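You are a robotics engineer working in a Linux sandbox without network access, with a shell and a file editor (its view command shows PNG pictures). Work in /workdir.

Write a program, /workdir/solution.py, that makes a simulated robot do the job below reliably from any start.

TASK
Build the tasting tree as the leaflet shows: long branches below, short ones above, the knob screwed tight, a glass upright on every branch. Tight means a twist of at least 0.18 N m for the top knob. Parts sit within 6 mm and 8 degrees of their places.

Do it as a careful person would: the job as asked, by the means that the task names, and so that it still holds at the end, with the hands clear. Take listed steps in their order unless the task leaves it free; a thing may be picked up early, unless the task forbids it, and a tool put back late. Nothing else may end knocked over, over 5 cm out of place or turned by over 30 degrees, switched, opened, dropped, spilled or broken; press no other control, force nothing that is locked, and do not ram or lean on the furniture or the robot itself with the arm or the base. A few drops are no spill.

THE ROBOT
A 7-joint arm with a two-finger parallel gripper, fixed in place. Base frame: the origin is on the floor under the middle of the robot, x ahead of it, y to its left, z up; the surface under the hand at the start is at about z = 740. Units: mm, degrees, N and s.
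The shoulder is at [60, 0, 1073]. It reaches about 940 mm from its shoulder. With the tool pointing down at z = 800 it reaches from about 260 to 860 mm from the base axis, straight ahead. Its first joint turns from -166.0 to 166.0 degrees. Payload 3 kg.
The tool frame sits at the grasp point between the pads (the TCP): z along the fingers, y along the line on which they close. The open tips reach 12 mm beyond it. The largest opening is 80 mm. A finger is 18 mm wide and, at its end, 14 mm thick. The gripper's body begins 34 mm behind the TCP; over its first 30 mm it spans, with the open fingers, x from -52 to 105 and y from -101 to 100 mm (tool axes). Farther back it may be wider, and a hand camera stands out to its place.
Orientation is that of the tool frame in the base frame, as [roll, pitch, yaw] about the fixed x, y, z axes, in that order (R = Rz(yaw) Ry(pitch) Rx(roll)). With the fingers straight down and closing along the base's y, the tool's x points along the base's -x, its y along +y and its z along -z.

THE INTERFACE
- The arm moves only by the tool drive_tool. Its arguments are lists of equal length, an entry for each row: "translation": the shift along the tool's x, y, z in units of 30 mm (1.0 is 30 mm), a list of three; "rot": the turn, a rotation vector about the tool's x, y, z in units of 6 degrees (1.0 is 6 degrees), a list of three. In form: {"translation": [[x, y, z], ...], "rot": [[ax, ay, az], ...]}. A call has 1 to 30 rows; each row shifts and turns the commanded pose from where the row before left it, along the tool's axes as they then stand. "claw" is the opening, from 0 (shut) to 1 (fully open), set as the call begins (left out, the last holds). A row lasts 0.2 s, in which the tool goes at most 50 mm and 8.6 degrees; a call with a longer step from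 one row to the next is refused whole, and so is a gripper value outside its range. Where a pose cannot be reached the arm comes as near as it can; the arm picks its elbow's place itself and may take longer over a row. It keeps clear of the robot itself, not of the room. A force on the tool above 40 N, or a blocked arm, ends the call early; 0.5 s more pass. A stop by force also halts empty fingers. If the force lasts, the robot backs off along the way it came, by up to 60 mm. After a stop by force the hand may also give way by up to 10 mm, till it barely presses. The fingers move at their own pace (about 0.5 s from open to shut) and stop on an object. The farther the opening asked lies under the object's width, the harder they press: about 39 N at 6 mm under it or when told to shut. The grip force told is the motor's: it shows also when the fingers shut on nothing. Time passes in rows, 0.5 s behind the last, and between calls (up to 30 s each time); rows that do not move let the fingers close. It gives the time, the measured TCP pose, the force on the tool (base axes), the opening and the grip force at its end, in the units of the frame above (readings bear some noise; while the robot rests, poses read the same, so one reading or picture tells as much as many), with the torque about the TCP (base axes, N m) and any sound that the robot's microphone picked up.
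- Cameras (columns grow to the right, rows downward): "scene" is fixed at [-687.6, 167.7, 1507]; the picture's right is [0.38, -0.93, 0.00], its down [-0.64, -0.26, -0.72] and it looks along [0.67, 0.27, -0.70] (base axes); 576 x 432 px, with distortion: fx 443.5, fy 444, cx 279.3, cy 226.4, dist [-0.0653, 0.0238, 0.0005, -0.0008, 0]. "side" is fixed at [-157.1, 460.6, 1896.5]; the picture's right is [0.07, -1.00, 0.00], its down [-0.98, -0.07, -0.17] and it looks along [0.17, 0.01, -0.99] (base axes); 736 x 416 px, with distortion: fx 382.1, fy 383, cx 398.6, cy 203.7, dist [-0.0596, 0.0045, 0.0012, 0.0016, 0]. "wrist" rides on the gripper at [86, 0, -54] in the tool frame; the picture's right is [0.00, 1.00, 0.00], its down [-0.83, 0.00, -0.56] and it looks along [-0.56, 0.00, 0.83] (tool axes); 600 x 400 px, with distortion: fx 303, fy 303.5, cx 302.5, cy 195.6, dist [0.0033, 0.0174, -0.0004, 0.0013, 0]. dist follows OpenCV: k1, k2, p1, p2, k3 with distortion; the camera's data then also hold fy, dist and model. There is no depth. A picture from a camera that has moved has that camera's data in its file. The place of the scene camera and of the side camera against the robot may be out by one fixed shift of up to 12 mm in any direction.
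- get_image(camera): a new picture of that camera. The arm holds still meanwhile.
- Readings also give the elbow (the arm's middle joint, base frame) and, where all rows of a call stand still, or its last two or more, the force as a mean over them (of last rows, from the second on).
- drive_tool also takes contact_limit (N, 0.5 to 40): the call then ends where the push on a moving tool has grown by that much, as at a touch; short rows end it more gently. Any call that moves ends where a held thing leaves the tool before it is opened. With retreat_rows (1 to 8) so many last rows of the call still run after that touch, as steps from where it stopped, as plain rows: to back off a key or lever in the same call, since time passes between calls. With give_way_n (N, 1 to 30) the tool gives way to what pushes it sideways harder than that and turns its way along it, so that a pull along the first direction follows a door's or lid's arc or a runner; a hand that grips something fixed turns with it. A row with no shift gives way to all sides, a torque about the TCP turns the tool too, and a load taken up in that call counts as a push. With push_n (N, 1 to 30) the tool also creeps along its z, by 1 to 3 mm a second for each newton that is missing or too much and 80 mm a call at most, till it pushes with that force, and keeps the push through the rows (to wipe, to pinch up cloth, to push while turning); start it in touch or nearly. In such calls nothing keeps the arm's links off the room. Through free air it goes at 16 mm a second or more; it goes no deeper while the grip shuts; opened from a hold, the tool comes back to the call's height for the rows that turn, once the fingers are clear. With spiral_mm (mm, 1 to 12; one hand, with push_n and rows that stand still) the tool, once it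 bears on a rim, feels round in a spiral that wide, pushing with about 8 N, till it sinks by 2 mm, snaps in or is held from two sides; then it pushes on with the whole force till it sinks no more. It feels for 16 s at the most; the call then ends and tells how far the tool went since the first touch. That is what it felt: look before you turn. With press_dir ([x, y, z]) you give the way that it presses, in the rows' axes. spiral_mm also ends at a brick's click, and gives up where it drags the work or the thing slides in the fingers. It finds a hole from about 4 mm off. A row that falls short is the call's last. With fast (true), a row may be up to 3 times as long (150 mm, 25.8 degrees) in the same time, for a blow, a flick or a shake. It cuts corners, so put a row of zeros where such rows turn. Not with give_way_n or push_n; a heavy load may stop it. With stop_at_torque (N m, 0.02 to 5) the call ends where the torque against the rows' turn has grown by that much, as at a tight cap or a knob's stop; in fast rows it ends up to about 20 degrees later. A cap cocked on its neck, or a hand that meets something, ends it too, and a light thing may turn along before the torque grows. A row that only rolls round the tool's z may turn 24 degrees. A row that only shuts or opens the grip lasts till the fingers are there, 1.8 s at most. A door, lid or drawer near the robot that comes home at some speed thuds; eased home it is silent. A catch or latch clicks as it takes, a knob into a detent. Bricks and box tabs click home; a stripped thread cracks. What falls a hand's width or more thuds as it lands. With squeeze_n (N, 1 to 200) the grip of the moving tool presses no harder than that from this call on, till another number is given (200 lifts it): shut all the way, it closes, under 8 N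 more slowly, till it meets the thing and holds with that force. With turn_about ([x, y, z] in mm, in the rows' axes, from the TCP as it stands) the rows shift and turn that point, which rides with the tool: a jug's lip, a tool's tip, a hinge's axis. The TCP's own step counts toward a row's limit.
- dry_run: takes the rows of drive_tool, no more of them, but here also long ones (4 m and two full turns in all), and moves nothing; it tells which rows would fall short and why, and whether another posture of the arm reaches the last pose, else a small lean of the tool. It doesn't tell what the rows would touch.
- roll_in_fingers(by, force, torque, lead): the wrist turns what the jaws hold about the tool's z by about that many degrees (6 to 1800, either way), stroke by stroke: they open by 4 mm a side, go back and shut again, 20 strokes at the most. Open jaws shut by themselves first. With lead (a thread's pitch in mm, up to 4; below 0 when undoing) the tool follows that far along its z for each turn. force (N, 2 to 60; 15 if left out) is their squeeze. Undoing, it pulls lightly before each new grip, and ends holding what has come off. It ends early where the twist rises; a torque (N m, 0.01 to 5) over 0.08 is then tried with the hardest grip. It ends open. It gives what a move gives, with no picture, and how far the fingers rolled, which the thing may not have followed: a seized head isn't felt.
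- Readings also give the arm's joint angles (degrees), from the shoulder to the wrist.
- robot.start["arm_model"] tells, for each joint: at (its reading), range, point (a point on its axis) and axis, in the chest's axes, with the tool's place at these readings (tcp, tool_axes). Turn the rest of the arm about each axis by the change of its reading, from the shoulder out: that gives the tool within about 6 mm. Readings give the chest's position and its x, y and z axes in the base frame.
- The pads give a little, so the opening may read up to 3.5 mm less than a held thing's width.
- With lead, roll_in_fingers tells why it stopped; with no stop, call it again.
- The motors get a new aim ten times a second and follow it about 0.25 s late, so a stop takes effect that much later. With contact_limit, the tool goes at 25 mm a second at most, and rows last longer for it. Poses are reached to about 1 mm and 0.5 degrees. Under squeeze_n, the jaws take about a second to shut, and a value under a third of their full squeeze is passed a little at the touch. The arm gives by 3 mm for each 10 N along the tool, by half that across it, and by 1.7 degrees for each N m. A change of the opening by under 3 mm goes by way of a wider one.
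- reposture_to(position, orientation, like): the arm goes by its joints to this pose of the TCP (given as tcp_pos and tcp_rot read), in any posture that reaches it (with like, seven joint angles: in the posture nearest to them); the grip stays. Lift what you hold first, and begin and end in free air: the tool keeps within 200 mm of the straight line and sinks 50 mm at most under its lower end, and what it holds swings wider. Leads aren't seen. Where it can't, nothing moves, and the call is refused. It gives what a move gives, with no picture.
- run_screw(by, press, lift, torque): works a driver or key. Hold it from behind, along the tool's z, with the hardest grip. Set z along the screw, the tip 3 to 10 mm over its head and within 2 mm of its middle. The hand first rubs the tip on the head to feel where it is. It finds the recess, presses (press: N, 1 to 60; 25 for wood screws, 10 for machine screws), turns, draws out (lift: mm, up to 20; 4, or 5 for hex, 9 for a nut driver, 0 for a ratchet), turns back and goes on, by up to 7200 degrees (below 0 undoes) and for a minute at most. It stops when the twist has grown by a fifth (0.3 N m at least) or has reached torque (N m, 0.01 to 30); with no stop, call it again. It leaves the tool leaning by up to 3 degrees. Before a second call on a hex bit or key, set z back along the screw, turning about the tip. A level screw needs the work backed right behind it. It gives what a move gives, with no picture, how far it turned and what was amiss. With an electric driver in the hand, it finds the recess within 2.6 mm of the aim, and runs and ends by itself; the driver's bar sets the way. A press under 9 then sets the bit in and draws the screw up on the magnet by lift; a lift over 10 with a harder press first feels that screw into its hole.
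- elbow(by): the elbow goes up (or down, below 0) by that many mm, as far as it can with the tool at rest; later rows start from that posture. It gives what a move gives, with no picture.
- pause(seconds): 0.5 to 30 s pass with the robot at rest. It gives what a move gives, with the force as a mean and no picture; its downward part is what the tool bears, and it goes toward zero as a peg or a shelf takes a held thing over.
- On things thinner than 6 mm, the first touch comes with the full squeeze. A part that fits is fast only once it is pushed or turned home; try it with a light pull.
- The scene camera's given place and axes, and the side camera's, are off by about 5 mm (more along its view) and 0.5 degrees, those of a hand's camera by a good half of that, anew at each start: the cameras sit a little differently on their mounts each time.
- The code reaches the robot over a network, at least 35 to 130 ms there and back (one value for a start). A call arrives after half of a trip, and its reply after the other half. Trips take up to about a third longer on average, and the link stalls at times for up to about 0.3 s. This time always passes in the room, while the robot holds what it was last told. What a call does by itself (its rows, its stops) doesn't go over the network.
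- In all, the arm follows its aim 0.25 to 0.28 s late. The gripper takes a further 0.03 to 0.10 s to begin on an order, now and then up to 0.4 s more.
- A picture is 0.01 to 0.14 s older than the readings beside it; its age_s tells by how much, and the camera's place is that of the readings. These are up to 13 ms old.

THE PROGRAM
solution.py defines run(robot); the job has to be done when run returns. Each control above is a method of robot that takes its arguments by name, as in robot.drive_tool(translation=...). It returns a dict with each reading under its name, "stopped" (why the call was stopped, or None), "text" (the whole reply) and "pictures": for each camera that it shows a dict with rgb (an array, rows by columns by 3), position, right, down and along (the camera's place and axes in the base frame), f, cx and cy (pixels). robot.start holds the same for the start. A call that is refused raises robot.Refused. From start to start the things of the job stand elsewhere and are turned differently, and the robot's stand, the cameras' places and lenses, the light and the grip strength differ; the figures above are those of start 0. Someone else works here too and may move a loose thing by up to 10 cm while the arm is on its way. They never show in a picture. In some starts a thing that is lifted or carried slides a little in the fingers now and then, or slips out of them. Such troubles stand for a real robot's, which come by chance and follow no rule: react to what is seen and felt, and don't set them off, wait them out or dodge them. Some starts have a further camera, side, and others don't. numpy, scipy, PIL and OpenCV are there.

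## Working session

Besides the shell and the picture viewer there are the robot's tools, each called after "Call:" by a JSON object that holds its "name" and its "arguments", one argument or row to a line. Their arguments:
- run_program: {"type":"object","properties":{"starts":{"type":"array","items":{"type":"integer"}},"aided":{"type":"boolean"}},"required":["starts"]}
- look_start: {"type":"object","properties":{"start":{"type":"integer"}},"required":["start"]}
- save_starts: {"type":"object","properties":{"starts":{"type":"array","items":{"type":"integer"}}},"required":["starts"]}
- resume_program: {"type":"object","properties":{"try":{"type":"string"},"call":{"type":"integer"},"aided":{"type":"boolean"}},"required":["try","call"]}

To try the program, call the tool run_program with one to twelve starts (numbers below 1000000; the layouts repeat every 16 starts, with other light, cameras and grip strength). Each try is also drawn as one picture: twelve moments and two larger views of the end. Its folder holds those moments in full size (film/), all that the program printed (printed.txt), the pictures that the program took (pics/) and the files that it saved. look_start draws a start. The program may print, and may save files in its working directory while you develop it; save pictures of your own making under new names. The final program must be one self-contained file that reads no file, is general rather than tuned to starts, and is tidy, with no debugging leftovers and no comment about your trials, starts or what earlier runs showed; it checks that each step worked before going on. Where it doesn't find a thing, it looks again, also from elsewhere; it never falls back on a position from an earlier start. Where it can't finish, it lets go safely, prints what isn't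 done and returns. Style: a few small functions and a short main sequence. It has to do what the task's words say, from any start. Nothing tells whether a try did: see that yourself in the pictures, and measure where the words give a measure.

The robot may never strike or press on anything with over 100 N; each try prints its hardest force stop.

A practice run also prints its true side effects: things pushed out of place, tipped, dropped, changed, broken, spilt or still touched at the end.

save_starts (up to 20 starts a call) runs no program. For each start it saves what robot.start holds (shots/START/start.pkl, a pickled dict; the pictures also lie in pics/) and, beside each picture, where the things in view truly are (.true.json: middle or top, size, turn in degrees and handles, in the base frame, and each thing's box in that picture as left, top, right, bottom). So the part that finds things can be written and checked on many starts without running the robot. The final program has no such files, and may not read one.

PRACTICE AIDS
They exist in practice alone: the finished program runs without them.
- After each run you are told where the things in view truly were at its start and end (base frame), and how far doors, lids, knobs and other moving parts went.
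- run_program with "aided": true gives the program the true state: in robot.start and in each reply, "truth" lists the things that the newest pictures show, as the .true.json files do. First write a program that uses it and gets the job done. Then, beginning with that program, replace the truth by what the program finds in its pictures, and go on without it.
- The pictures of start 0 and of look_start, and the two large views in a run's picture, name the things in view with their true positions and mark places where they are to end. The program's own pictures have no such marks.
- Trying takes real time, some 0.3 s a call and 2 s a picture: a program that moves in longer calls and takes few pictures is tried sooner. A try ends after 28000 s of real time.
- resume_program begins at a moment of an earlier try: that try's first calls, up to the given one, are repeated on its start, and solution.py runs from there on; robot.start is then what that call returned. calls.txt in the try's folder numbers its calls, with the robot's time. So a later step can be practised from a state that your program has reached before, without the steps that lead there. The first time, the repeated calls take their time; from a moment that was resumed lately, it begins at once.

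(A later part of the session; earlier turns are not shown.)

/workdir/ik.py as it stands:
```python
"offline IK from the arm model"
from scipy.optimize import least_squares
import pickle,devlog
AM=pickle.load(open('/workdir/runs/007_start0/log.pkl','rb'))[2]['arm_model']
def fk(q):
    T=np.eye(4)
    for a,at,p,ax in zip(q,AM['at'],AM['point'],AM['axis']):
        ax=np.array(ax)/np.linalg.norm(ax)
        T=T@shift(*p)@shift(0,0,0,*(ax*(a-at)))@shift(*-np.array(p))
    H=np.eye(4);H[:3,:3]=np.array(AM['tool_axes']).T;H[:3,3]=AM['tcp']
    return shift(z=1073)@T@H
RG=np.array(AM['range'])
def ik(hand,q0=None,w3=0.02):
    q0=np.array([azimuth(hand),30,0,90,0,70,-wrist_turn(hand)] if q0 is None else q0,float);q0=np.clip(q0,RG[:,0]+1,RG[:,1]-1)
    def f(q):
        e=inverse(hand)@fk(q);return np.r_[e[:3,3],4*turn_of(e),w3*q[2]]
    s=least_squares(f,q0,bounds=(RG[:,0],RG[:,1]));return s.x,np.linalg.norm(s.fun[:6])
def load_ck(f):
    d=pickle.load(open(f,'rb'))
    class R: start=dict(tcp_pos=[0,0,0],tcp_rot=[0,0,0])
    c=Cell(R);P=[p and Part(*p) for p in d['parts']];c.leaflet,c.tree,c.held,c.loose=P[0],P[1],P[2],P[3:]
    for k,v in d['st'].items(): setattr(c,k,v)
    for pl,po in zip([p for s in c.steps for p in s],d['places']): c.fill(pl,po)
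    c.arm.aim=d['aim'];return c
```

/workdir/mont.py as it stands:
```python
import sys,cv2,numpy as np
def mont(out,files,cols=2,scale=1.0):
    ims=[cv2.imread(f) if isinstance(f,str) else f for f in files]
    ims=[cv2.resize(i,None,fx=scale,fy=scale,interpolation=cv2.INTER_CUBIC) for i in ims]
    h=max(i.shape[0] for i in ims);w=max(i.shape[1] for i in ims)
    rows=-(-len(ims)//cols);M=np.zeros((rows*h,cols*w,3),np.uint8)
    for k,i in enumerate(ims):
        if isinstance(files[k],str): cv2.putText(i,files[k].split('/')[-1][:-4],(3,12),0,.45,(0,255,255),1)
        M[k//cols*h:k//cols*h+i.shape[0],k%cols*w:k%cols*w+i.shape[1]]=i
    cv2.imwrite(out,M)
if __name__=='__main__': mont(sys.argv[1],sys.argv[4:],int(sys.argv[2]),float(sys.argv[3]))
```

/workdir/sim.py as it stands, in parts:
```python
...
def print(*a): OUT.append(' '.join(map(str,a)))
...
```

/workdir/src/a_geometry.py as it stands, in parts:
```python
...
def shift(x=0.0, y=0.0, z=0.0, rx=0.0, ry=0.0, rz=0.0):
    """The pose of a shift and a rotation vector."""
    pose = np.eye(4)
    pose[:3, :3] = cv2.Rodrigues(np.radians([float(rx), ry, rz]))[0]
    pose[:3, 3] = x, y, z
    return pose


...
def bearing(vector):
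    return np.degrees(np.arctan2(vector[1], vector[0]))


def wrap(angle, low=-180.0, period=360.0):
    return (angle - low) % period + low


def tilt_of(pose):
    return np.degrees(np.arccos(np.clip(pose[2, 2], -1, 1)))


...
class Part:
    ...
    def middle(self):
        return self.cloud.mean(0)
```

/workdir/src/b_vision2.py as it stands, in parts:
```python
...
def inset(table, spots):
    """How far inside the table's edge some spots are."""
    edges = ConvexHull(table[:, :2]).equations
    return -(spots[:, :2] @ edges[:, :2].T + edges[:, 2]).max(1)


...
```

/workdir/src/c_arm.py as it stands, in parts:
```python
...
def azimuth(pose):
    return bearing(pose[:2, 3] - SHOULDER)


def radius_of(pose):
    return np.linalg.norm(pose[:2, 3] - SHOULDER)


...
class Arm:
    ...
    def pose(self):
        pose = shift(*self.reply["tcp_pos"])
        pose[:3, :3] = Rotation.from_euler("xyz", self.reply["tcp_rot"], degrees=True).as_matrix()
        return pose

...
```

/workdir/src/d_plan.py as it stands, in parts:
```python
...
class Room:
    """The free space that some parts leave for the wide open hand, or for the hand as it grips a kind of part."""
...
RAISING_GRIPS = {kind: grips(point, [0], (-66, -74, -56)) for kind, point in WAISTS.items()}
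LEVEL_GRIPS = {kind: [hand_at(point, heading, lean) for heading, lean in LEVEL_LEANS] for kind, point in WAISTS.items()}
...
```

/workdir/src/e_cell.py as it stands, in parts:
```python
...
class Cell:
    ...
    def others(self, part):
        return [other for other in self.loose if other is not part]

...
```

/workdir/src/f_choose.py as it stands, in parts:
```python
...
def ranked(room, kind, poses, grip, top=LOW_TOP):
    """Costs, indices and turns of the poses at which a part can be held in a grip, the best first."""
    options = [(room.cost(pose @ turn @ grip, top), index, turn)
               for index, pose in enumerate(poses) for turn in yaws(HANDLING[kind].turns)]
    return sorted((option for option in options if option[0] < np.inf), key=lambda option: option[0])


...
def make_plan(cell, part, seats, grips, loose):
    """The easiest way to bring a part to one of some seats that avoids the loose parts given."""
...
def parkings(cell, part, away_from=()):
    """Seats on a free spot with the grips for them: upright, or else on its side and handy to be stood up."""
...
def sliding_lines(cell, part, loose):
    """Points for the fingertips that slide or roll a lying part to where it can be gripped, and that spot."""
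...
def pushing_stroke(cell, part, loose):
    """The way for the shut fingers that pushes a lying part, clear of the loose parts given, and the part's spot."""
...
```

Call:
{"name": "run_program", "arguments": {
  "starts": [5000,5001,5003,5005,5013,31418,27180,60014,70015,80000,90001,123458]
}}

```text
start 5000: the program ran to its end; ended at 1455 s after 624 calls; force stops 0; side effects: none; picture: runs/048_start5000/film.png
truly, at the start (base frame, mm): tree foot middle [150.0, 553.0, 827.0], turned 0.0 degrees; trunk sleeve middle [309.0, 364.0, 775.0], turned 170.0 degrees; upper hub middle [150.0, 708.0, 752.0], turned -63.0 degrees; long branch middle [-128.0, 362.0, 755.0], turned 19.0 degrees; tasting glass middle [162.0, 425.0, 774.0], turned 154.0 degrees; long branch middle [-256.0, 493.0, 755.0], turned -160.0 degrees; tasting glass middle [293.0, 602.0, 774.0], turned 143.0 degrees; long branch middle [-216.0, 741.0, 755.0], turned -172.0 degrees; tasting glass middle [397.0, 717.0, 774.0], turned -68.0 degrees; long branch middle [-295.0, 630.0, 755.0], turned 75.0 degrees; tasting glass middle [314.0, 451.0, 774.0], turned -114.0 degrees; short branch middle [66.0, 391.0, 755.0], turned 118.0 degrees; tasting glass middle [476.0, 370.0, 774.0], turned 100.0 degrees; short branch middle [56.0, 693.0, 755.0], turned -105.0 degrees; tasting glass middle [468.0, 508.0, 774.0], turned -45.0 degrees; short branch middle [-115.0, 497.0, 755.0], turned -70.0 degrees
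truly, at the end (base frame, mm): tree foot middle [150.0, 553.0, 827.0], turned 0.0 degrees; trunk sleeve middle [151.0, 553.0, 844.0], turned -158.0 degrees; upper hub middle [150.0, 553.0, 891.0], turned -45.0 degrees; long branch middle [77.0, 553.0, 804.0], turned 180.0 degrees; tasting glass middle [150.0, 446.0, 826.0], turned 20.0 degrees; long branch middle [150.0, 480.0, 804.0], turned -90.0 degrees; tasting glass middle [238.0, 742.0, 762.0], turned 81.0 degrees; long branch middle [223.0, 553.0, 804.0], turned 0.0 degrees; tasting glass middle [45.0, 554.0, 826.0], turned -83.0 degrees; long branch middle [150.0, 626.0, 804.0], turned 90.0 degrees; tasting glass middle [256.0, 554.0, 826.0], turned -54.0 degrees; short branch middle [192.0, 595.0, 899.0], turned 45.0 degrees; tasting glass middle [97.0, 608.0, 921.0], turned 145.0 degrees; short branch middle [109.0, 595.0, 899.0], turned 135.0 degrees; tasting glass middle [150.0, 660.0, 826.0], turned 105.0 degrees; short branch middle [108.0, 512.0, 899.0], turned -135.0 degrees

start 5001: the program ran to its end; ended at 1340 s after 580 calls; force stops 0; side effects: none; picture: runs/048_start5001/film.png
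truly, at the start (base frame, mm): tree foot middle [241.0, 567.0, 827.0], turned 72.0 degrees; trunk sleeve middle [83.0, 346.0, 775.0], turned -79.0 degrees; upper hub middle [62.0, 615.0, 752.0], turned 78.0 degrees; long branch middle [-230.0, 314.0, 755.0], turned 26.0 degrees; tasting glass middle [442.0, 371.0, 774.0], turned 0.0 degrees; long branch middle [-118.0, 401.0, 755.0], turned 84.0 degrees; tasting glass middle [376.0, 290.0, 774.0], turned 138.0 degrees; long branch middle [-247.0, 471.0, 755.0], turned 29.0 degrees; tasting glass middle [518.0, 379.0, 774.0], turned -10.0 degrees; long branch middle [-199.0, 594.0, 755.0], turned -82.0 degrees; tasting glass middle [615.0, 589.0, 774.0], turned 105.0 degrees; short branch middle [238.0, 360.0, 755.0], turned -49.0 degrees; tasting glass middle [484.0, 632.0, 774.0], turned -8.0 degrees; short branch middle [-16.0, 332.0, 755.0], turned 115.0 degrees; tasting glass middle [421.0, 489.0, 774.0], turned -66.0 degrees; short branch middle [-71.0, 712.0, 755.0], turned 8.0 degrees
truly, at the end (base frame, mm): tree foot middle [241.0, 567.0, 827.0], turned 72.0 degrees; trunk sleeve middle [241.0, 567.0, 844.0], turned -96.0 degrees; upper hub middle [241.0, 567.0, 891.0], turned 117.0 degrees; long branch middle [264.0, 637.0, 804.0], turned 72.0 degrees; tasting glass middle [273.0, 669.0, 826.0], turned -152.0 degrees; long branch middle [311.0, 544.0, 804.0], turned -18.0 degrees; tasting glass middle [207.0, 635.0, 921.0], turned -179.0 degrees; long branch middle [171.0, 590.0, 804.0], turned 162.0 degrees; tasting glass middle [173.0, 531.0, 921.0], turned 47.0 degrees; long branch middle [219.0, 497.0, 804.0], turned -108.0 degrees; tasting glass middle [311.0, 601.0, 921.0], turned 161.0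 degrees; short branch middle [268.0, 514.0, 899.0], turned -63.0 degrees; tasting glass middle [208.0, 466.0, 826.0], turned -40.0 degrees; short branch middle [188.0, 540.0, 899.0], turned -153.0 degrees; tasting glass middle [141.0, 599.0, 826.0], turned 64.0 degrees; short branch middle [215.0, 619.0, 899.0], turned 117.0 degrees

start 5003: the program ran to its end; ended at 1022 s after 434 calls; force stops 0; side effects: none; picture: runs/048_start5003/film.png
truly, at the start (base frame, mm): tree foot middle [481.0, 320.0, 827.0], turned -45.0 degrees; trunk sleeve middle [595.0, 191.0, 775.0], turned 175.0 degrees; upper hub middle [408.0, 187.0, 752.0], turned -29.0 degrees; long branch middle [60.0, 506.0, 755.0], turned -38.0 degrees; tasting glass middle [330.0, 233.0, 774.0], turned -176.0 degrees; long branch middle [129.0, 566.0, 755.0], turned 115.0 degrees; tasting glass middle [734.0, 133.0, 774.0], turned -64.0 degrees; long branch middle [272.0, 579.0, 755.0], turned 140.0 degrees; tasting glass middle [858.0, -110.0, 774.0], turned 159.0 degrees; long branch middle [312.0, 716.0, 755.0], turned -140.0 degrees; tasting glass middle [875.0, 96.0, 774.0], turned -159.0 degrees; short branch middle [271.0, 310.0, 755.0], turned 130.0 degrees; tasting glass middle [562.0, 7.0, 774.0], turned -70.0 degrees; short branch middle [299.0, 447.0, 755.0], turned 134.0 degrees; tasting glass middle [771.0, -78.0, 774.0], turned -130.0 degrees; short branch middle [395.0, 459.0, 755.0], turned 147.0 degrees
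truly, at the end (base frame, mm): tree foot middle [481.0, 320.0, 827.0], turned -45.0 degrees; trunk sleeve middle [480.0, 320.0, 844.0], turned 175.0 degrees; upper hub middle [481.0, 320.0, 891.0], turned -90.0 degrees; long branch middle [429.0, 372.0, 804.0], turned 135.0 degrees; tasting glass middle [407.0, 396.0, 826.0], turned 168.0 degrees; long branch middle [429.0, 269.0, 804.0], turned -135.0 degrees; tasting glass middle [556.0, 394.0, 826.0], turned -79.0 degrees; long branch middle [532.0, 268.0, 804.0], turned -45.0 degrees; tasting glass middle [404.0, 320.0, 921.0], turned -127.0 degrees; long branch middle [533.0, 372.0, 804.0], turned 45.0 degrees; tasting glass middle [481.0, 243.0, 921.0], turned -115.0 degrees; short branch middle [540.0, 320.0, 899.0], turned 0.0 degrees; tasting glass middle [406.0, 245.0, 826.0], turned -70.0 degrees; short branch middle [422.0, 321.0, 899.0], turned 180.0 degrees; tasting glass middle [558.0, 319.0, 921.0], turned -84.0 degrees; short branch middle [481.0, 261.0, 899.0], turned -90.0 degrees

start 5005: the program ran to its end; ended at 1339 s after 584 calls; force stops 0; side effects: none; picture: runs/048_start5005/film.png
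truly, at the start (base frame, mm): tree foot middle [243.0, 600.0, 827.0], turned -94.0 degrees; trunk sleeve middle [372.0, 561.0, 775.0], turned 111.0 degrees; upper hub middle [262.0, 438.0, 752.0], turned 116.0 degrees; long branch middle [-168.0, 435.0, 755.0], turned -170.0 degrees; tasting glass middle [381.0, 493.0, 774.0], turned -158.0 degrees; long branch middle [-90.0, 519.0, 755.0], turned -176.0 degrees; tasting glass middle [647.0, 633.0, 774.0], turned -118.0 degrees; long branch middle [-119.0, 622.0, 755.0], turned 98.0 degrees; tasting glass middle [634.0, 465.0, 774.0], turned -128.0 degrees; long branch middle [-45.0, 774.0, 755.0], turned -173.0 degrees; tasting glass middle [484.0, 396.0, 774.0], turned 125.0 degrees; short branch middle [-23.0, 409.0, 755.0], turned -109.0 degrees; tasting glass middle [439.0, 581.0, 774.0], turned -3.0 degrees; short branch middle [95.0, 438.0, 755.0], turned 85.0 degrees; tasting glass middle [775.0, 514.0, 774.0], turned -21.0 degrees; short branch middle [71.0, 558.0, 755.0], turned -174.0 degrees
truly, at the end (base frame, mm): tree foot middle [243.0, 600.0, 827.0], turned -94.0 degrees; trunk sleeve middle [244.0, 600.0, 844.0], turned -173.0 degrees; upper hub middle [243.0, 599.0, 891.0], turned -139.0 degrees; long branch middle [248.0, 673.0, 804.0], turned 86.0 degrees; tasting glass middle [304.0, 474.0, 762.0], turned -87.0 degrees; long branch middle [239.0, 526.0, 804.0], turned -94.0 degrees; tasting glass middle [194.0, 656.0, 921.0], turned 179.0 degrees; long branch middle [170.0, 604.0, 804.0], turned 176.0 degrees; tasting glass middle [295.0, 543.0, 921.0], turned -101.0 degrees; long branch middle [317.0, 595.0, 804.0], turned -4.0 degrees; tasting glass middle [251.0, 707.0, 826.0],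 turned -57.0 degrees; short branch middle [288.0, 638.0, 899.0], turned 41.0 degrees; tasting glass middle [351.0, 594.0, 826.0], turned 69.0 degrees; short branch middle [205.0, 644.0, 899.0], turned 131.0 degrees; tasting glass middle [186.0, 549.0, 921.0], turned 63.0 degrees; short branch middle [199.0, 560.0, 899.0], turned -139.0 degrees

start 5013: the program ran to its end; ended at 1256 s after 518 calls; force stops 0; side effects: none; picture: runs/048_start5013/film.png
truly, at the start (base frame, mm): tree foot middle [151.0, 635.0, 827.0], turned 87.0 degrees; trunk sleeve middle [173.0, 743.0, 775.0], turned 0.0 degrees; upper hub middle [409.0, 723.0, 752.0], turned 12.0 degrees; long branch middle [-201.0, 478.0, 755.0], turned -174.0 degrees; tasting glass middle [275.0, 540.0, 774.0], turned 1.0 degrees; long branch middle [-167.0, 563.0, 755.0], turned 170.0 degrees; tasting glass middle [281.0, 706.0, 774.0], turned -117.0 degrees; long branch middle [-192.0, 657.0, 755.0], turned -170.0 degrees; tasting glass middle [491.0, 498.0, 774.0], turned -6.0 degrees; long branch middle [51.0, 476.0, 755.0], turned -83.0 degrees; tasting glass middle [366.0, 531.0, 774.0], turned 69.0 degrees; short branch middle [-34.0, 624.0, 755.0], turned 45.0 degrees; tasting glass middle [378.0, 453.0, 774.0], turned -100.0 degrees; short branch middle [87.0, 774.0, 755.0], turned 10.0 degrees; tasting glass middle [463.0, 609.0, 774.0], turned -86.0 degrees; short branch middle [160.0, 469.0, 755.0], turned -136.0 degrees
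truly, at the end (base frame, mm): tree foot middle [151.0, 635.0, 827.0], turned 87.0 degrees; trunk sleeve middle [151.0, 635.0, 844.0], turned 3.0 degrees; upper hub middle [151.0, 635.0, 891.0], turned -48.0 degrees; long branch middle [78.0, 639.0, 804.0], turned 177.0 degrees; tasting glass middle [147.0, 529.0, 826.0], turned -31.0 degrees; long branch middle [224.0, 632.0, 804.0], turned -3.0 degrees; tasting glass middle [257.0, 632.0, 826.0], turned -134.0 degrees; long branch middle [155.0, 709.0, 804.0], turned 87.0 degrees; tasting glass middle [203.0, 578.0, 921.0], turned 51.0 degrees; long branch middle [148.0, 562.0, 804.0], turned -93.0 degrees; tasting glass middle [45.0, 639.0, 826.0], turned 141.0 degrees; short branch middle [191.0, 591.0, 899.0], turned -48.0 degrees; tasting glass middle [156.0, 741.0, 826.0], turned 106.0 degrees; short branch middle [111.0, 679.0, 899.0], turned 132.0 degrees; tasting glass middle [100.0, 691.0, 921.0], turned -57.0 degrees; short branch middle [195.0, 674.0, 899.0], turned 42.0 degrees

start 31418: the program ran to its end; ended at 1406 s after 588 calls; force stops 0; side effects: none; picture: runs/048_start31418/film.png
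truly, at the start (base frame, mm): tree foot middle [196.0, 616.0, 827.0], turned -3.0 degrees; trunk sleeve middle [-49.0, 514.0, 775.0], turned -11.0 degrees; upper hub middle [236.0, 475.0, 752.0], turned -86.0 degrees; long branch middle [-246.0, 519.0, 755.0], turned 99.0 degrees; tasting glass middle [496.0, 534.0, 774.0], turned 29.0 degrees; long branch middle [-131.0, 541.0, 755.0], turned 84.0 degrees; tasting glass middle [322.0, 704.0, 774.0], turned 71.0 degrees; long branch middle [22.0, 773.0, 755.0], turned 89.0 degrees; tasting glass middle [628.0, 455.0, 774.0], turned -12.0 degrees; long branch middle [-248.0, 705.0, 755.0], turned 114.0 degrees; tasting glass middle [362.0, 578.0, 774.0], turned 59.0 degrees; short branch middle [-105.0, 431.0, 755.0], turned 179.0 degrees; tasting glass middle [512.0, 644.0, 774.0], turned 157.0 degrees; short branch middle [25.0, 520.0, 755.0], turned 50.0 degrees; tasting glass middle [399.0, 777.0, 774.0], turned 78.0 degrees; short branch middle [38.0, 632.0, 755.0], turned -144.0 degrees
truly, at the end (base frame, mm): tree foot middle [196.0, 616.0, 827.0], turned -3.0 degrees; trunk sleeve middle [196.0, 617.0, 844.0], turned -24.0 degrees; upper hub middle [196.0, 616.0, 891.0], turned -47.0 degrees; long branch middle [123.0, 619.0, 804.0], turned 177.0 degrees; tasting glass middle [250.0, 561.0, 921.0], turned 42.0 degrees; long branch middle [199.0, 690.0, 804.0], turned 87.0 degrees; tasting glass middle [302.0, 612.0, 826.0], turned 69.0 degrees; long branch middle [193.0, 543.0, 804.0], turned -93.0 degrees; tasting glass middle [140.0, 563.0, 921.0], turned 30.0 degrees; long branch middle [269.0, 613.0, 804.0], turned -3.0 degrees; tasting glass middle [90.0, 619.0, 826.0], turned -92.0 degrees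; short branch middle [239.0, 657.0, 899.0], turned 43.0 degrees; tasting glass middle [252.0, 669.0, 921.0], turned 171.0 degrees; short branch middle [237.0, 573.0, 899.0], turned -47.0 degrees; tasting glass middle [144.0, 673.0, 921.0], turned -58.0 degrees; short branch middle [153.0, 576.0, 899.0], turned -137.0 degrees

start 27180: the program ran to its end; ended at 1064 s after 435 calls; force stops 0; side effects: none; picture: runs/048_start27180/film.png
truly, at the start (base frame, mm): tree foot middle [50.0, 553.0, 827.0], turned 0.0 degrees; trunk sleeve middle [-164.0, 316.0, 775.0], turned -145.0 degrees; upper hub middle [93.0, 684.0, 752.0], turned 73.0 degrees; long branch middle [-341.0, 413.0, 755.0], turned -82.0 degrees; tasting glass middle [46.0, 350.0, 774.0], turned -38.0 degrees; long branch middle [-333.0, 687.0, 755.0], turned -175.0 degrees; tasting glass middle [500.0, 446.0, 774.0], turned 172.0 degrees; long branch middle [-30.0, 434.0, 755.0], turned 179.0 degrees; tasting glass middle [285.0, 370.0, 774.0], turned -163.0 degrees; long branch middle [-317.0, 568.0, 755.0], turned -166.0 degrees; tasting glass middle [487.0, 355.0, 774.0], turned 136.0 degrees; short branch middle [-89.0, 653.0, 755.0], turned -81.0 degrees; tasting glass middle [362.0, 618.0, 774.0], turned 118.0 degrees; short branch middle [-244.0, 472.0, 755.0], turned -171.0 degrees; tasting glass middle [347.0, 531.0, 774.0], turned -137.0 degrees; short branch middle [-112.0, 543.0, 755.0], turned -171.0 degrees
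truly, at the end (base frame, mm): tree foot middle [50.0, 553.0, 827.0], turned 0.0 degrees; trunk sleeve middle [51.0, 552.0, 844.0], turned -129.0 degrees; upper hub middle [50.0, 553.0, 891.0], turned 135.0 degrees; long branch middle [-23.0, 553.0, 804.0], turned 180.0 degrees; tasting glass middle [50.0, 660.0, 826.0], turned -83.0 degrees; long branch middle [50.0, 626.0, 804.0], turned 90.0 degrees; tasting glass middle [-4.0, 497.0, 921.0], turned -128.0 degrees; long branch middle [124.0, 553.0, 804.0], turned 0.0 degrees; tasting glass middle [105.0, 500.0, 921.0], turned -132.0 degrees; long branch middle [50.0, 480.0, 804.0], turned -90.0 degrees; tasting glass middle [104.0, 609.0, 921.0], turned -179.0 degrees; short branch middle [92.0, 512.0, 899.0], turned -45.0 degrees; tasting glass middle [-5.0, 607.0, 921.0], turned 149.0 degrees; short branch middle [91.0, 595.0, 899.0], turned 45.0 degrees; tasting glass middle [51.0, 448.0, 826.0], turned -152.0 degrees; short branch middle [8.0, 595.0, 899.0], turned 135.0 degrees

start 60014: the program ran to its end; ended at 1071 s after 452 calls; force stops 0; side effects: none; picture: runs/048_start60014/film.png
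truly, at the start (base frame, mm): tree foot middle [139.0, 527.0, 827.0], turned -18.0 degrees; trunk sleeve middle [121.0, 348.0, 775.0], turned -62.0 degrees; upper hub middle [57.0, 377.0, 752.0], turned -83.0 degrees; long branch middle [-163.0, 339.0, 755.0], turned -162.0 degrees; tasting glass middle [274.0, 681.0, 774.0], turned -63.0 degrees; long branch middle [-151.0, 457.0, 755.0], turned -109.0 degrees; tasting glass middle [662.0, 360.0, 774.0], turned 0.0 degrees; long branch middle [-89.0, 722.0, 755.0], turned -24.0 degrees; tasting glass middle [426.0, 543.0, 774.0], turned 128.0 degrees; long branch middle [-209.0, 608.0, 755.0], turned 166.0 degrees; tasting glass middle [457.0, 406.0, 774.0], turned 30.0 degrees; short branch middle [-40.0, 365.0, 755.0], turned 12.0 degrees; tasting glass middle [244.0, 376.0, 774.0], turned -134.0 degrees; short branch middle [-39.0, 454.0, 755.0], turned 165.0 degrees; tasting glass middle [546.0, 488.0, 774.0], turned 179.0 degrees; short branch middle [-14.0, 601.0, 755.0], turned 98.0 degrees
truly, at the end (base frame, mm): tree foot middle [139.0, 527.0, 827.0], turned -18.0 degrees; trunk sleeve middle [139.0, 526.0, 844.0], turned -83.0 degrees; upper hub middle [140.0, 527.0, 891.0], turned -154.0 degrees; long branch middle [70.0, 549.0, 804.0], turned 162.0 degrees; tasting glass middle [39.0, 560.0, 826.0], turned -37.0 degrees; long branch middle [209.0, 504.0, 804.0], turned -18.0 degrees; tasting glass middle [71.0, 494.0, 921.0], turned 71.0 degrees; long branch middle [162.0, 596.0, 804.0], turned 72.0 degrees; tasting glass middle [174.0, 628.0, 826.0], turned -56.0 degrees; long branch middle [117.0, 457.0, 804.0], turned -108.0 degrees; tasting glass middle [105.0, 596.0, 921.0], turned 71.0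 degrees; short branch middle [114.0, 580.0, 899.0], turned 116.0 degrees; tasting glass middle [242.0, 494.0, 826.0], turned -122.0 degrees; short branch middle [193.0, 553.0, 899.0], turned 26.0 degrees; tasting glass middle [173.0, 458.0, 921.0], turned -140.0 degrees; short branch middle [166.0, 474.0, 899.0], turned -64.0 degrees

start 70015: the program ran to its end; ended at 1535 s after 667 calls; force stops 0; side effects: none; picture: runs/048_start70015/film.png
truly, at the start (base frame, mm): tree foot middle [267.0, 609.0, 827.0], turned 161.0 degrees; trunk sleeve middle [112.0, 523.0, 775.0], turned -6.0 degrees; upper hub middle [230.0, 459.0, 752.0], turned 99.0 degrees; long branch middle [-32.0, 540.0, 755.0], turned -163.0 degrees; tasting glass middle [416.0, 535.0, 774.0], turned 47.0 degrees; long branch middle [-236.0, 495.0, 755.0], turned 47.0 degrees; tasting glass middle [616.0, 553.0, 774.0], turned 32.0 degrees; long branch middle [-216.0, 607.0, 755.0], turned 178.0 degrees; tasting glass middle [464.0, 653.0, 774.0], turned -33.0 degrees; long branch middle [-275.0, 690.0, 755.0], turned -4.0 degrees; tasting glass middle [85.0, 738.0, 774.0], turned -172.0 degrees; short branch middle [122.0, 453.0, 755.0], turned -161.0 degrees; tasting glass middle [610.0, 666.0, 774.0], turned 55.0 degrees; short branch middle [-53.0, 441.0, 755.0], turned -36.0 degrees; tasting glass middle [513.0, 546.0, 774.0], turned -20.0 degrees; short branch middle [-40.0, 771.0, 755.0], turned 64.0 degrees
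truly, at the end (base frame, mm): tree foot middle [267.0, 609.0, 827.0], turned 161.0 degrees; trunk sleeve middle [267.0, 608.0, 844.0], turned -25.0 degrees; upper hub middle [267.0, 608.0, 891.0], turned 26.0 degrees; long branch middle [336.0, 584.0, 804.0], turned -19.0 degrees; tasting glass middle [368.0, 574.0, 826.0], turned 73.0 degrees; long branch middle [291.0, 678.0, 804.0], turned 71.0 degrees; tasting glass middle [235.0, 677.0, 921.0], turned 132.0 degrees; long branch middle [243.0, 539.0, 804.0], turned -109.0 degrees; tasting glass middle [232.0, 509.0, 826.0], turned -111.0 degrees; long branch middle [198.0, 633.0, 804.0], turned 161.0 degrees; tasting glass middle [167.0, 643.0, 826.0], turned -176.0 degrees; short branch middle [293.0, 555.0, 899.0], turned -64.0 degrees; tasting glass middle [468.0, 718.0, 762.0], turned 99.0 degrees; short branch middle [320.0, 634.0, 899.0], turned 26.0 degrees; tasting glass middle [302.0, 708.0, 826.0], turned 126.0 degrees; short branch middle [214.0, 582.0, 899.0], turned -154.0 degrees

start 80000: the program ran to its end; ended at 1144 s after 501 calls; force stops 0; side effects: none; picture: runs/048_start80000/film.png
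truly, at the start (base frame, mm): tree foot middle [26.0, 573.0, 827.0], turned -9.0 degrees; trunk sleeve middle [222.0, 544.0, 775.0], turned -141.0 degrees; upper hub middle [28.0, 370.0, 752.0], turned 48.0 degrees; long branch middle [-280.0, 357.0, 755.0], turned 168.0 degrees; tasting glass middle [429.0, 474.0, 774.0], turned 180.0 degrees; long branch middle [-292.0, 569.0, 755.0], turned -83.0 degrees; tasting glass middle [556.0, 566.0, 774.0], turned 154.0 degrees; long branch middle [-275.0, 724.0, 755.0], turned -81.0 degrees; tasting glass middle [345.0, 373.0, 774.0], turned -39.0 degrees; long branch middle [-403.0, 580.0, 755.0], turned -53.0 degrees; tasting glass middle [220.0, 620.0, 774.0], turned 71.0 degrees; short branch middle [-164.0, 416.0, 755.0], turned 65.0 degrees; tasting glass middle [247.0, 411.0, 774.0], turned 111.0 degrees; short branch middle [-60.0, 400.0, 755.0], turned 95.0 degrees; tasting glass middle [155.0, 401.0, 774.0], turned -8.0 degrees; short branch middle [-133.0, 529.0, 755.0], turned -163.0 degrees
truly, at the end (base frame, mm): tree foot middle [26.0, 573.0, 827.0], turned -9.0 degrees; trunk sleeve middle [26.0, 572.0, 844.0], turned -135.0 degrees; upper hub middle [26.0, 573.0, 891.0], turned 35.0 degrees; long branch middle [38.0, 645.0, 804.0], turned 81.0 degrees; tasting glass middle [-18.0, 635.0, 921.0], turned -145.0 degrees; long branch middle [98.0, 561.0, 804.0], turned -9.0 degrees; tasting glass middle [89.0, 617.0, 921.0], turned -156.0 degrees; long branch middle [14.0, 500.0, 804.0], turned -99.0 degrees; tasting glass middle [-37.0, 528.0, 921.0], turned 11.0 degrees; long branch middle [-47.0, 585.0, 804.0], turned 171.0 degrees; tasting glass middle [130.0, 554.0, 826.0], turned 120.0 degrees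; short branch middle [-8.0, 621.0, 899.0], turned 125.0 degrees; tasting glass middle [44.0, 679.0, 826.0], turned -108.0 degrees; short branch middle [-22.0, 539.0, 899.0], turned -145.0 degrees; tasting glass middle [-78.0, 590.0, 826.0], turned 28.0 degrees; short branch middle [60.0, 525.0, 899.0], turned -55.0 degrees

start 90001: the program ran to its end; ended at 1103 s after 453 calls; force stops 0; side effects: none; picture: runs/048_start90001/film.png
truly, at the start (base frame, mm): tree foot middle [101.0, 546.0, 827.0], turned -104.0 degrees; trunk sleeve middle [103.0, 354.0, 775.0], turned 120.0 degrees; upper hub middle [201.0, 362.0, 752.0], turned 15.0 degrees; long branch middle [-193.0, 391.0, 755.0], turned -96.0 degrees; tasting glass middle [364.0, 541.0, 774.0], turned 174.0 degrees; long branch middle [-361.0, 495.0, 755.0], turned 53.0 degrees; tasting glass middle [632.0, 608.0, 774.0], turned 86.0 degrees; long branch middle [-203.0, 516.0, 755.0], turned 168.0 degrees; tasting glass middle [292.0, 383.0, 774.0], turned 171.0 degrees; long branch middle [-209.0, 698.0, 755.0], turned -84.0 degrees; tasting glass middle [556.0, 368.0, 774.0], turned 99.0 degrees; short branch middle [-2.0, 380.0, 755.0], turned -169.0 degrees; tasting glass middle [440.0, 338.0, 774.0], turned -43.0 degrees; short branch middle [-54.0, 466.0, 755.0], turned 176.0 degrees; tasting glass middle [494.0, 511.0, 774.0], turned 86.0 degrees; short branch middle [-68.0, 554.0, 755.0], turned -171.0 degrees
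truly, at the end (base frame, mm): tree foot middle [101.0, 546.0, 827.0], turned -104.0 degrees; trunk sleeve middle [100.0, 546.0, 844.0], turned 104.0 degrees; upper hub middle [101.0, 546.0, 891.0], turned 121.0 degrees; long branch middle [29.0, 564.0, 804.0], turned 166.0 degrees; tasting glass middle [-1.0, 570.0, 826.0], turned -156.0 degrees; long branch middle [118.0, 618.0, 804.0], turned 76.0 degrees; tasting glass middle [168.0, 586.0, 921.0], turned -169.0 degrees; long branch middle [172.0, 529.0, 804.0], turned -14.0 degrees; tasting glass middle [205.0, 522.0, 826.0], turned -156.0 degrees; long branch middle [83.0, 475.0, 804.0], turned -104.0 degrees; tasting glass middle [141.0, 480.0, 921.0], turned 130.0 degrees; short branch middle [151.0, 576.0, 899.0], turned 31.0 degrees; tasting glass middle [61.0, 611.0, 921.0], turned 3.0 degrees; short branch middle [131.0, 496.0, 899.0], turned -59.0 degrees; tasting glass middle [75.0, 444.0, 826.0], turned 57.0 degrees; short branch middle [70.0, 597.0, 899.0], turned 121.0 degrees

start 123458: the program ran to its end; ended at 1448 s after 589 calls; force stops 0; side effects: none; picture: runs/048_start123458/film.png
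truly, at the start (base frame, mm): tree foot middle [479.0, 417.0, 827.0], turned -136.0 degrees; trunk sleeve middle [319.0, 453.0, 775.0], turned 158.0 degrees; upper hub middle [352.0, 356.0, 752.0], turned 38.0 degrees; long branch middle [74.0, 587.0, 755.0], turned 11.0 degrees; tasting glass middle [501.0, 184.0, 774.0], turned 151.0 degrees; long branch middle [165.0, 651.0, 755.0], turned 129.0 degrees; tasting glass middle [562.0, 104.0, 774.0], turned 148.0 degrees; long branch middle [243.0, 691.0, 755.0], turned 131.0 degrees; tasting glass middle [815.0, 50.0, 774.0], turned -164.0 degrees; long branch middle [394.0, 789.0, 755.0], turned 104.0 degrees; tasting glass middle [552.0, 261.0, 774.0], turned -105.0 degrees; short branch middle [463.0, 637.0, 755.0], turned 79.0 degrees; tasting glass middle [721.0, 256.0, 774.0], turned 140.0 degrees; short branch middle [217.0, 481.0, 755.0], turned 118.0 degrees; tasting glass middle [684.0, 36.0, 774.0], turned -157.0 degrees; short branch middle [287.0, 546.0, 755.0], turned -50.0 degrees
truly, at the end (base frame, mm): tree foot middle [479.0, 416.0, 827.0], turned -136.0 degrees; trunk sleeve middle [480.0, 416.0, 844.0], turned 160.0 degrees; upper hub middle [479.0, 416.0, 891.0], turned -1.0 degrees; long branch middle [532.0, 468.0, 804.0], turned 44.0 degrees; tasting glass middle [556.0, 490.0, 826.0], turned -61.0 degrees; long branch middle [531.0, 364.0, 804.0], turned -46.0 degrees; tasting glass middle [479.0, 339.0, 921.0], turned 177.0 degrees; long branch middle [427.0, 365.0, 804.0], turned -136.0 degrees; tasting glass middle [403.0, 417.0, 921.0], turned -100.0 degrees; long branch middle [428.0, 469.0, 804.0], turned 134.0 degrees; tasting glass middle [553.0, 341.0, 826.0], turned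 -60.0 degrees; short branch middle [479.0, 357.0, 899.0], turned -91.0 degrees; tasting glass middle [404.0, 343.0, 826.0], turned 110.0 degrees; short branch middle [538.0, 416.0, 899.0], turned -1.0 degrees; tasting glass middle [480.0, 492.0, 921.0], turned -28.0 degrees; short branch middle [421.0, 417.0, 899.0], turned 179.0 degrees
```

```bash
cd /workdir; for d in runs/048_*; do echo "== $d"; grep -h "Setback\|^The tree\|Not done\|fallen\|Pushing\|keeps its" $d/printed.txt | cut -c1-100; done
```

```text
== runs/048_start123458
Setback: the long branch is not where it was.
Setback: the short branch has moved too far in the fingers.
Setback: a move was stopped: stopped in row 10: the held thing left the tool; the commanded pose is 
  fallen glass #126 [  36.02  -15.67    4.31 -109.03   23.    118.33] 0.69/467
The tree is built, with the knob tight and a glass on every branch.
== runs/048_start27180
The tree is built, with the knob tight and a glass on every branch.
== runs/048_start31418
Setback: a move was stopped: stopped in row 18: the held thing left the tool; the commanded pose is 
Setback: the long branch has moved too far in the fingers.
Setback: a move was stopped: stopped in row 12: the held thing left the tool; the commanded pose is 
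The tree is built, with the knob tight and a glass on every branch.
== runs/048_start5000
Setback: the glass is not where it was.
Setback: a move was stopped: stopped in row 12: the held thing left the tool; the commanded pose is 
  fallen glass #91 [  31.37  -13.93    3.99 -110.11   21.48  119.38] 0.72/404
Setback: found no glass that can be brought to the tree.
  fallen glass #137 [  34.58  -16.2     3.51 -109.64   21.27  119.88] 0.69/311
Setback: found no glass that can be brought to the tree.
  fallen glass #148 [  33.94  -15.48    3.82 -109.89   21.68  119.29] 0.72/310
Setback: found no glass that can be brought to the tree.
  fallen glass #159 [  34.63  -16.51    4.04 -110.12   21.61  119.23] 0.73/310
Setback: found no glass that can be brought to the tree.
Not done: 1 x glass not in place.
== runs/048_start5001
Setback: a move was stopped: stopped in row 9: the held thing left the tool; the commanded pose is n
Setback: a move was stopped: stopped in row 14: the held thing left the tool; the commanded pose is 
Setback: a move was stopped: stopped in row 15: the held thing left the tool; the commanded pose is 
Setback: a move was stopped: stopped in row 9: the held thing left the tool; the commanded pose is n
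Setback: a move was stopped: stopped in row 8: the held thing left the tool; the commanded pose is n
The tree is built, with the knob tight and a glass on every branch.
== runs/048_start5003
The tree is built, with the knob tight and a glass on every branch.
== runs/048_start5005
Setback: a move was stopped: stopped in row 8: the held thing left the tool; the commanded pose is n
Setback: a move was stopped: stopped in row 11: the held thing left the tool; the commanded pose is 
  fallen glass #89 [  41.97    9.21   -9.36  114.09   13.09 -125.77] 0.71/448
Setback: found no glass that can be brought to the tree.
  fallen glass #130 [  38.58    8.84  -16.4   114.36   13.04 -125.64] 0.72/442
Setback: found no glass that can be brought to the tree.
  fallen glass #141 [  38.14    8.45  -16.76  114.35   12.92 -125.77] 0.72/444
Setback: found no glass that can be brought to the tree.
  fallen glass #152 [  38.65    8.32  -17.47  113.83   12.59 -126.49] 0.72/443
Setback: found no glass that can be brought to the tree.
Not done: 1 x glass not in place.
== runs/048_start5013
Setback: a move was stopped: stopped in row 18: the held thing left the tool; the commanded pose is 
Setback: a move was stopped: stopped in row 8: the held thing left the tool; the commanded pose is n
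  fallen glass #102 [  39.45    9.47    4.84  116.99   11.19 -125.6 ] 0.71/465
The tree is built, with the knob tight and a glass on every branch.
== runs/048_start60014
The tree is built, with the knob tight and a glass on every branch.
== runs/048_start70015
Setback: a move was stopped: stopped in row 14: the held thing left the tool; the commanded pose is 
Setback: a move was stopped: stopped in row 12: the held thing left the tool; the commanded pose is 
Setback: a move was stopped: stopped in row 8: the held thing left the tool; the commanded pose is n
Setback: a move was stopped: stopped in row 14: the held thing left the tool; the commanded pose is 
  fallen glass #129 [-33.71  -5.04   3.8   -4.02  84.74   4.4 ] 0.76/484
Setback: found no glass that can be brought to the tree.
  fallen glass #150 [-33.98  -4.27   3.96  -3.99  85.14   4.34] 0.75/484
Setback: found no glass that can be brought to the tree.
  fallen glass #161 [-34.08  -4.09   3.78  -3.93  84.9    4.29] 0.76/484
Setback: found no glass that can be brought to the tree.
  fallen glass #172 [-33.73  -4.4    4.01  -3.94  85.42   4.27] 0.75/484
Setback: found no glass that can be brought to the tree.
Not done: 1 x glass not in place.
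== runs/048_start80000
Setback: a move was stopped: stopped in row 7: the held thing left the tool; the commanded pose is n
Setback: a move was stopped: stopped in row 10: the held thing left the tool; the commanded pose is 
The tree is built, with the knob tight and a glass on every branch.
== runs/048_start90001
The tree is built, with the knob tight and a glass on every branch.
```

```bash
cd /workdir; python mont.py v/a.png 3 0.8 runs/048_start5000/shot091.jpg runs/048_start5005/shot089.jpg runs/048_start70015/shot129.jpg; for s in 5000 5005 70015; do echo "== $s"; grep -h "left the tool\|^CK\|fallen\|Moving\|fell short" runs/048_start$s/printed.txt | cut -c1-40 | grep -m1 -B4 -A6 fallen | tr '\n' ';'; echo; done
```

```text
== 5000
Moving a short branch to a free spot.;CK p10_314 call 314 t 771.5 real 815;CK p11_334 call 334 t 818.4 real 863;Setback: a move was stopped: stopped in ;  fallen glass #91 [  31.37  -13.93    3;CK p11_378 call 378 t 918.0 real 961;CK p12_397 call 397 t 963.0 real 1020;CK p13_417 call 417 t 1004.9 real 1067;CK p14_436 call 436 t 1044.7 real 1111;CK p15_457 call 457 t 1088.6 real 1158;CK p16_477 call 477 t 1128.8 real 1194;
== 5005
CK p10_279 call 279 t 704.7 real 740;CK p11_300 call 300 t 750.1 real 781;CK p12_320 call 320 t 796.8 real 819;Setback: a move was stopped: stopped in ;  fallen glass #89 [  41.97    9.21   -9;CK p12_362 call 362 t 881.7 real 904;CK p13_381 call 381 t 928.4 real 963;CK p14_399 call 399 t 967.6 real 1010;CK p15_418 call 418 t 1009.7 real 1055;CK p16_441 call 441 t 1045.3 real 1102;CK p17_458 call 458 t 1078.5 real 1137;
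== 70015
CK p14_460 call 460 t 1073.2 real 1159;CK p15_479 call 479 t 1113.7 real 1196;CK p16_497 call 497 t 1148.9 real 1226;Setback: a move was stopped: stopped in ;  fallen glass #129 [-33.71  -5.04   3.8;CK p16_535 call 535 t 1232.5 real 1305;CK p17_555 call 555 t 1272.6 real 1344;CK p18_572 call 572 t 1306.9 real 1378;  fallen glass #150 [-33.98  -4.27   3.9;CK p18_602 call 602 t 1375.2 real 1442;  fallen glass #161 [-34.08  -4.09   3.7;
```

View /workdir/v/a.png

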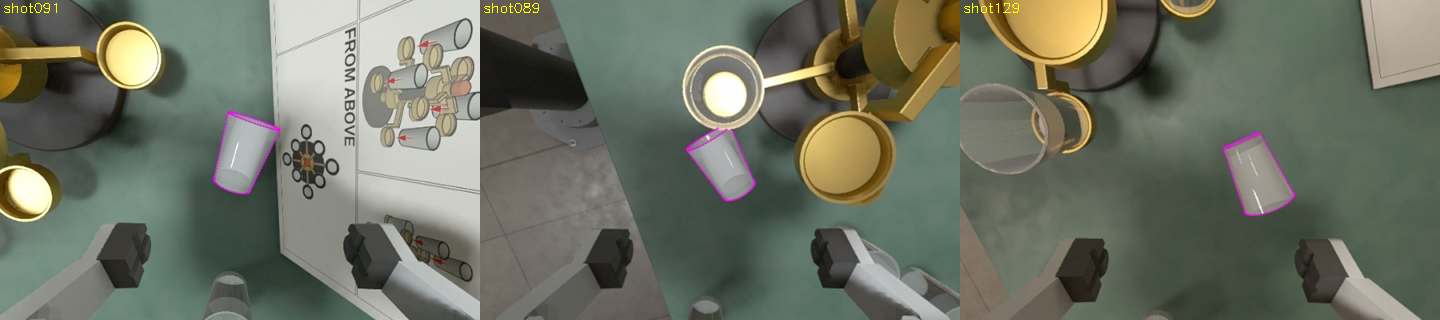

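```bash
cd /workdir; cat > t22.py <<'P'
exec(open('lib.py').read());exec(open('ik.py').read())
import glob,time,sys
CASES=[('048_start5000','p11_378'),('048_start5005','p12_362'),('048_start70015','p16_535')]
def load(d,ck):
    c=load_ck(f'runs/{d}/{ck}.ck');c.unwind=lambda *a:None;c.can_pass=lambda g:True
    for p in c.loose: p.fallen=tilt_of(p.pose)>4
    return c
if __name__=='__main__':
  for d,ck in CASES:
    c=load(d,ck);p=[p for p in c.loose if p.fallen][0];room=Room([c.leaflet,c.tree],'glass')
    print(d,p.middle,'r',radius_of(shift(*p.middle)),'axis vs radial',wrap(bearing(p.pose[:3,2])-azimuth(p.pose)),'tree',np.linalg.norm((p.middle-c.tree.at)[:2]),'inset',inset(c.table,p.middle[None]))
    print(' picks',[len(ranked(room,'glass',[p.pose],g)) for g in RAISING_GRIPS['glass']+LEVEL_GRIPS['glass']])
    print(' plans',[bool(make_plan(c,p,s,g,[])) for s,g in parkings(c,p)])
    ls=list(sliding_lines(c,p,[]));print(' lines',len(ls),sorted({(round(wrap(bearing(l[1]-p.middle)-azimuth(p.pose))),round(np.linalg.norm(l[1]-p.middle))) for l in ls}),bool(pushing_stroke(c,p,[])[0]),bool(pushing_stroke(c,p,c.others(p))[0]))
P
python t22.py
```

```text
048_start5000 [233.08 743.47 762.84] r 763.3535339774136 axis vs radial 83.89997500958259 tree 207.8176262642545 inset [231.14]
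 picks [0, 0, 0, 0, 0, 0, 0, 0, 0, 0, 0, 0]
 plans [False, False]
 lines 9 [(-126, 50), (-126, 100), (-96, 100)] False False
048_start5005 [299.33 473.45 764.07] r 530.5045255562017 axis vs radial 132.94623970004568 tree 138.2901688142679 inset [113.45]
 picks [0, 0, 0, 0, 0, 0, 0, 0, 0, 0, 0, 0]
 plans [False, False]
 lines 9 [(-77, 50), (-77, 100), (-47, 100)] False False
048_start70015 [472.58 717.75 763.37] r 827.8836650798025 axis vs radial -56.90812066927394 tree 232.741438726801 inset [166.33]
 picks [0, 0, 0, 0, 0, 0, 0, 0, 0, 0, 0, 0]
 plans [False, False]
 lines 9 [(-147, 50), (-147, 100), (-117, 100)] False False
```

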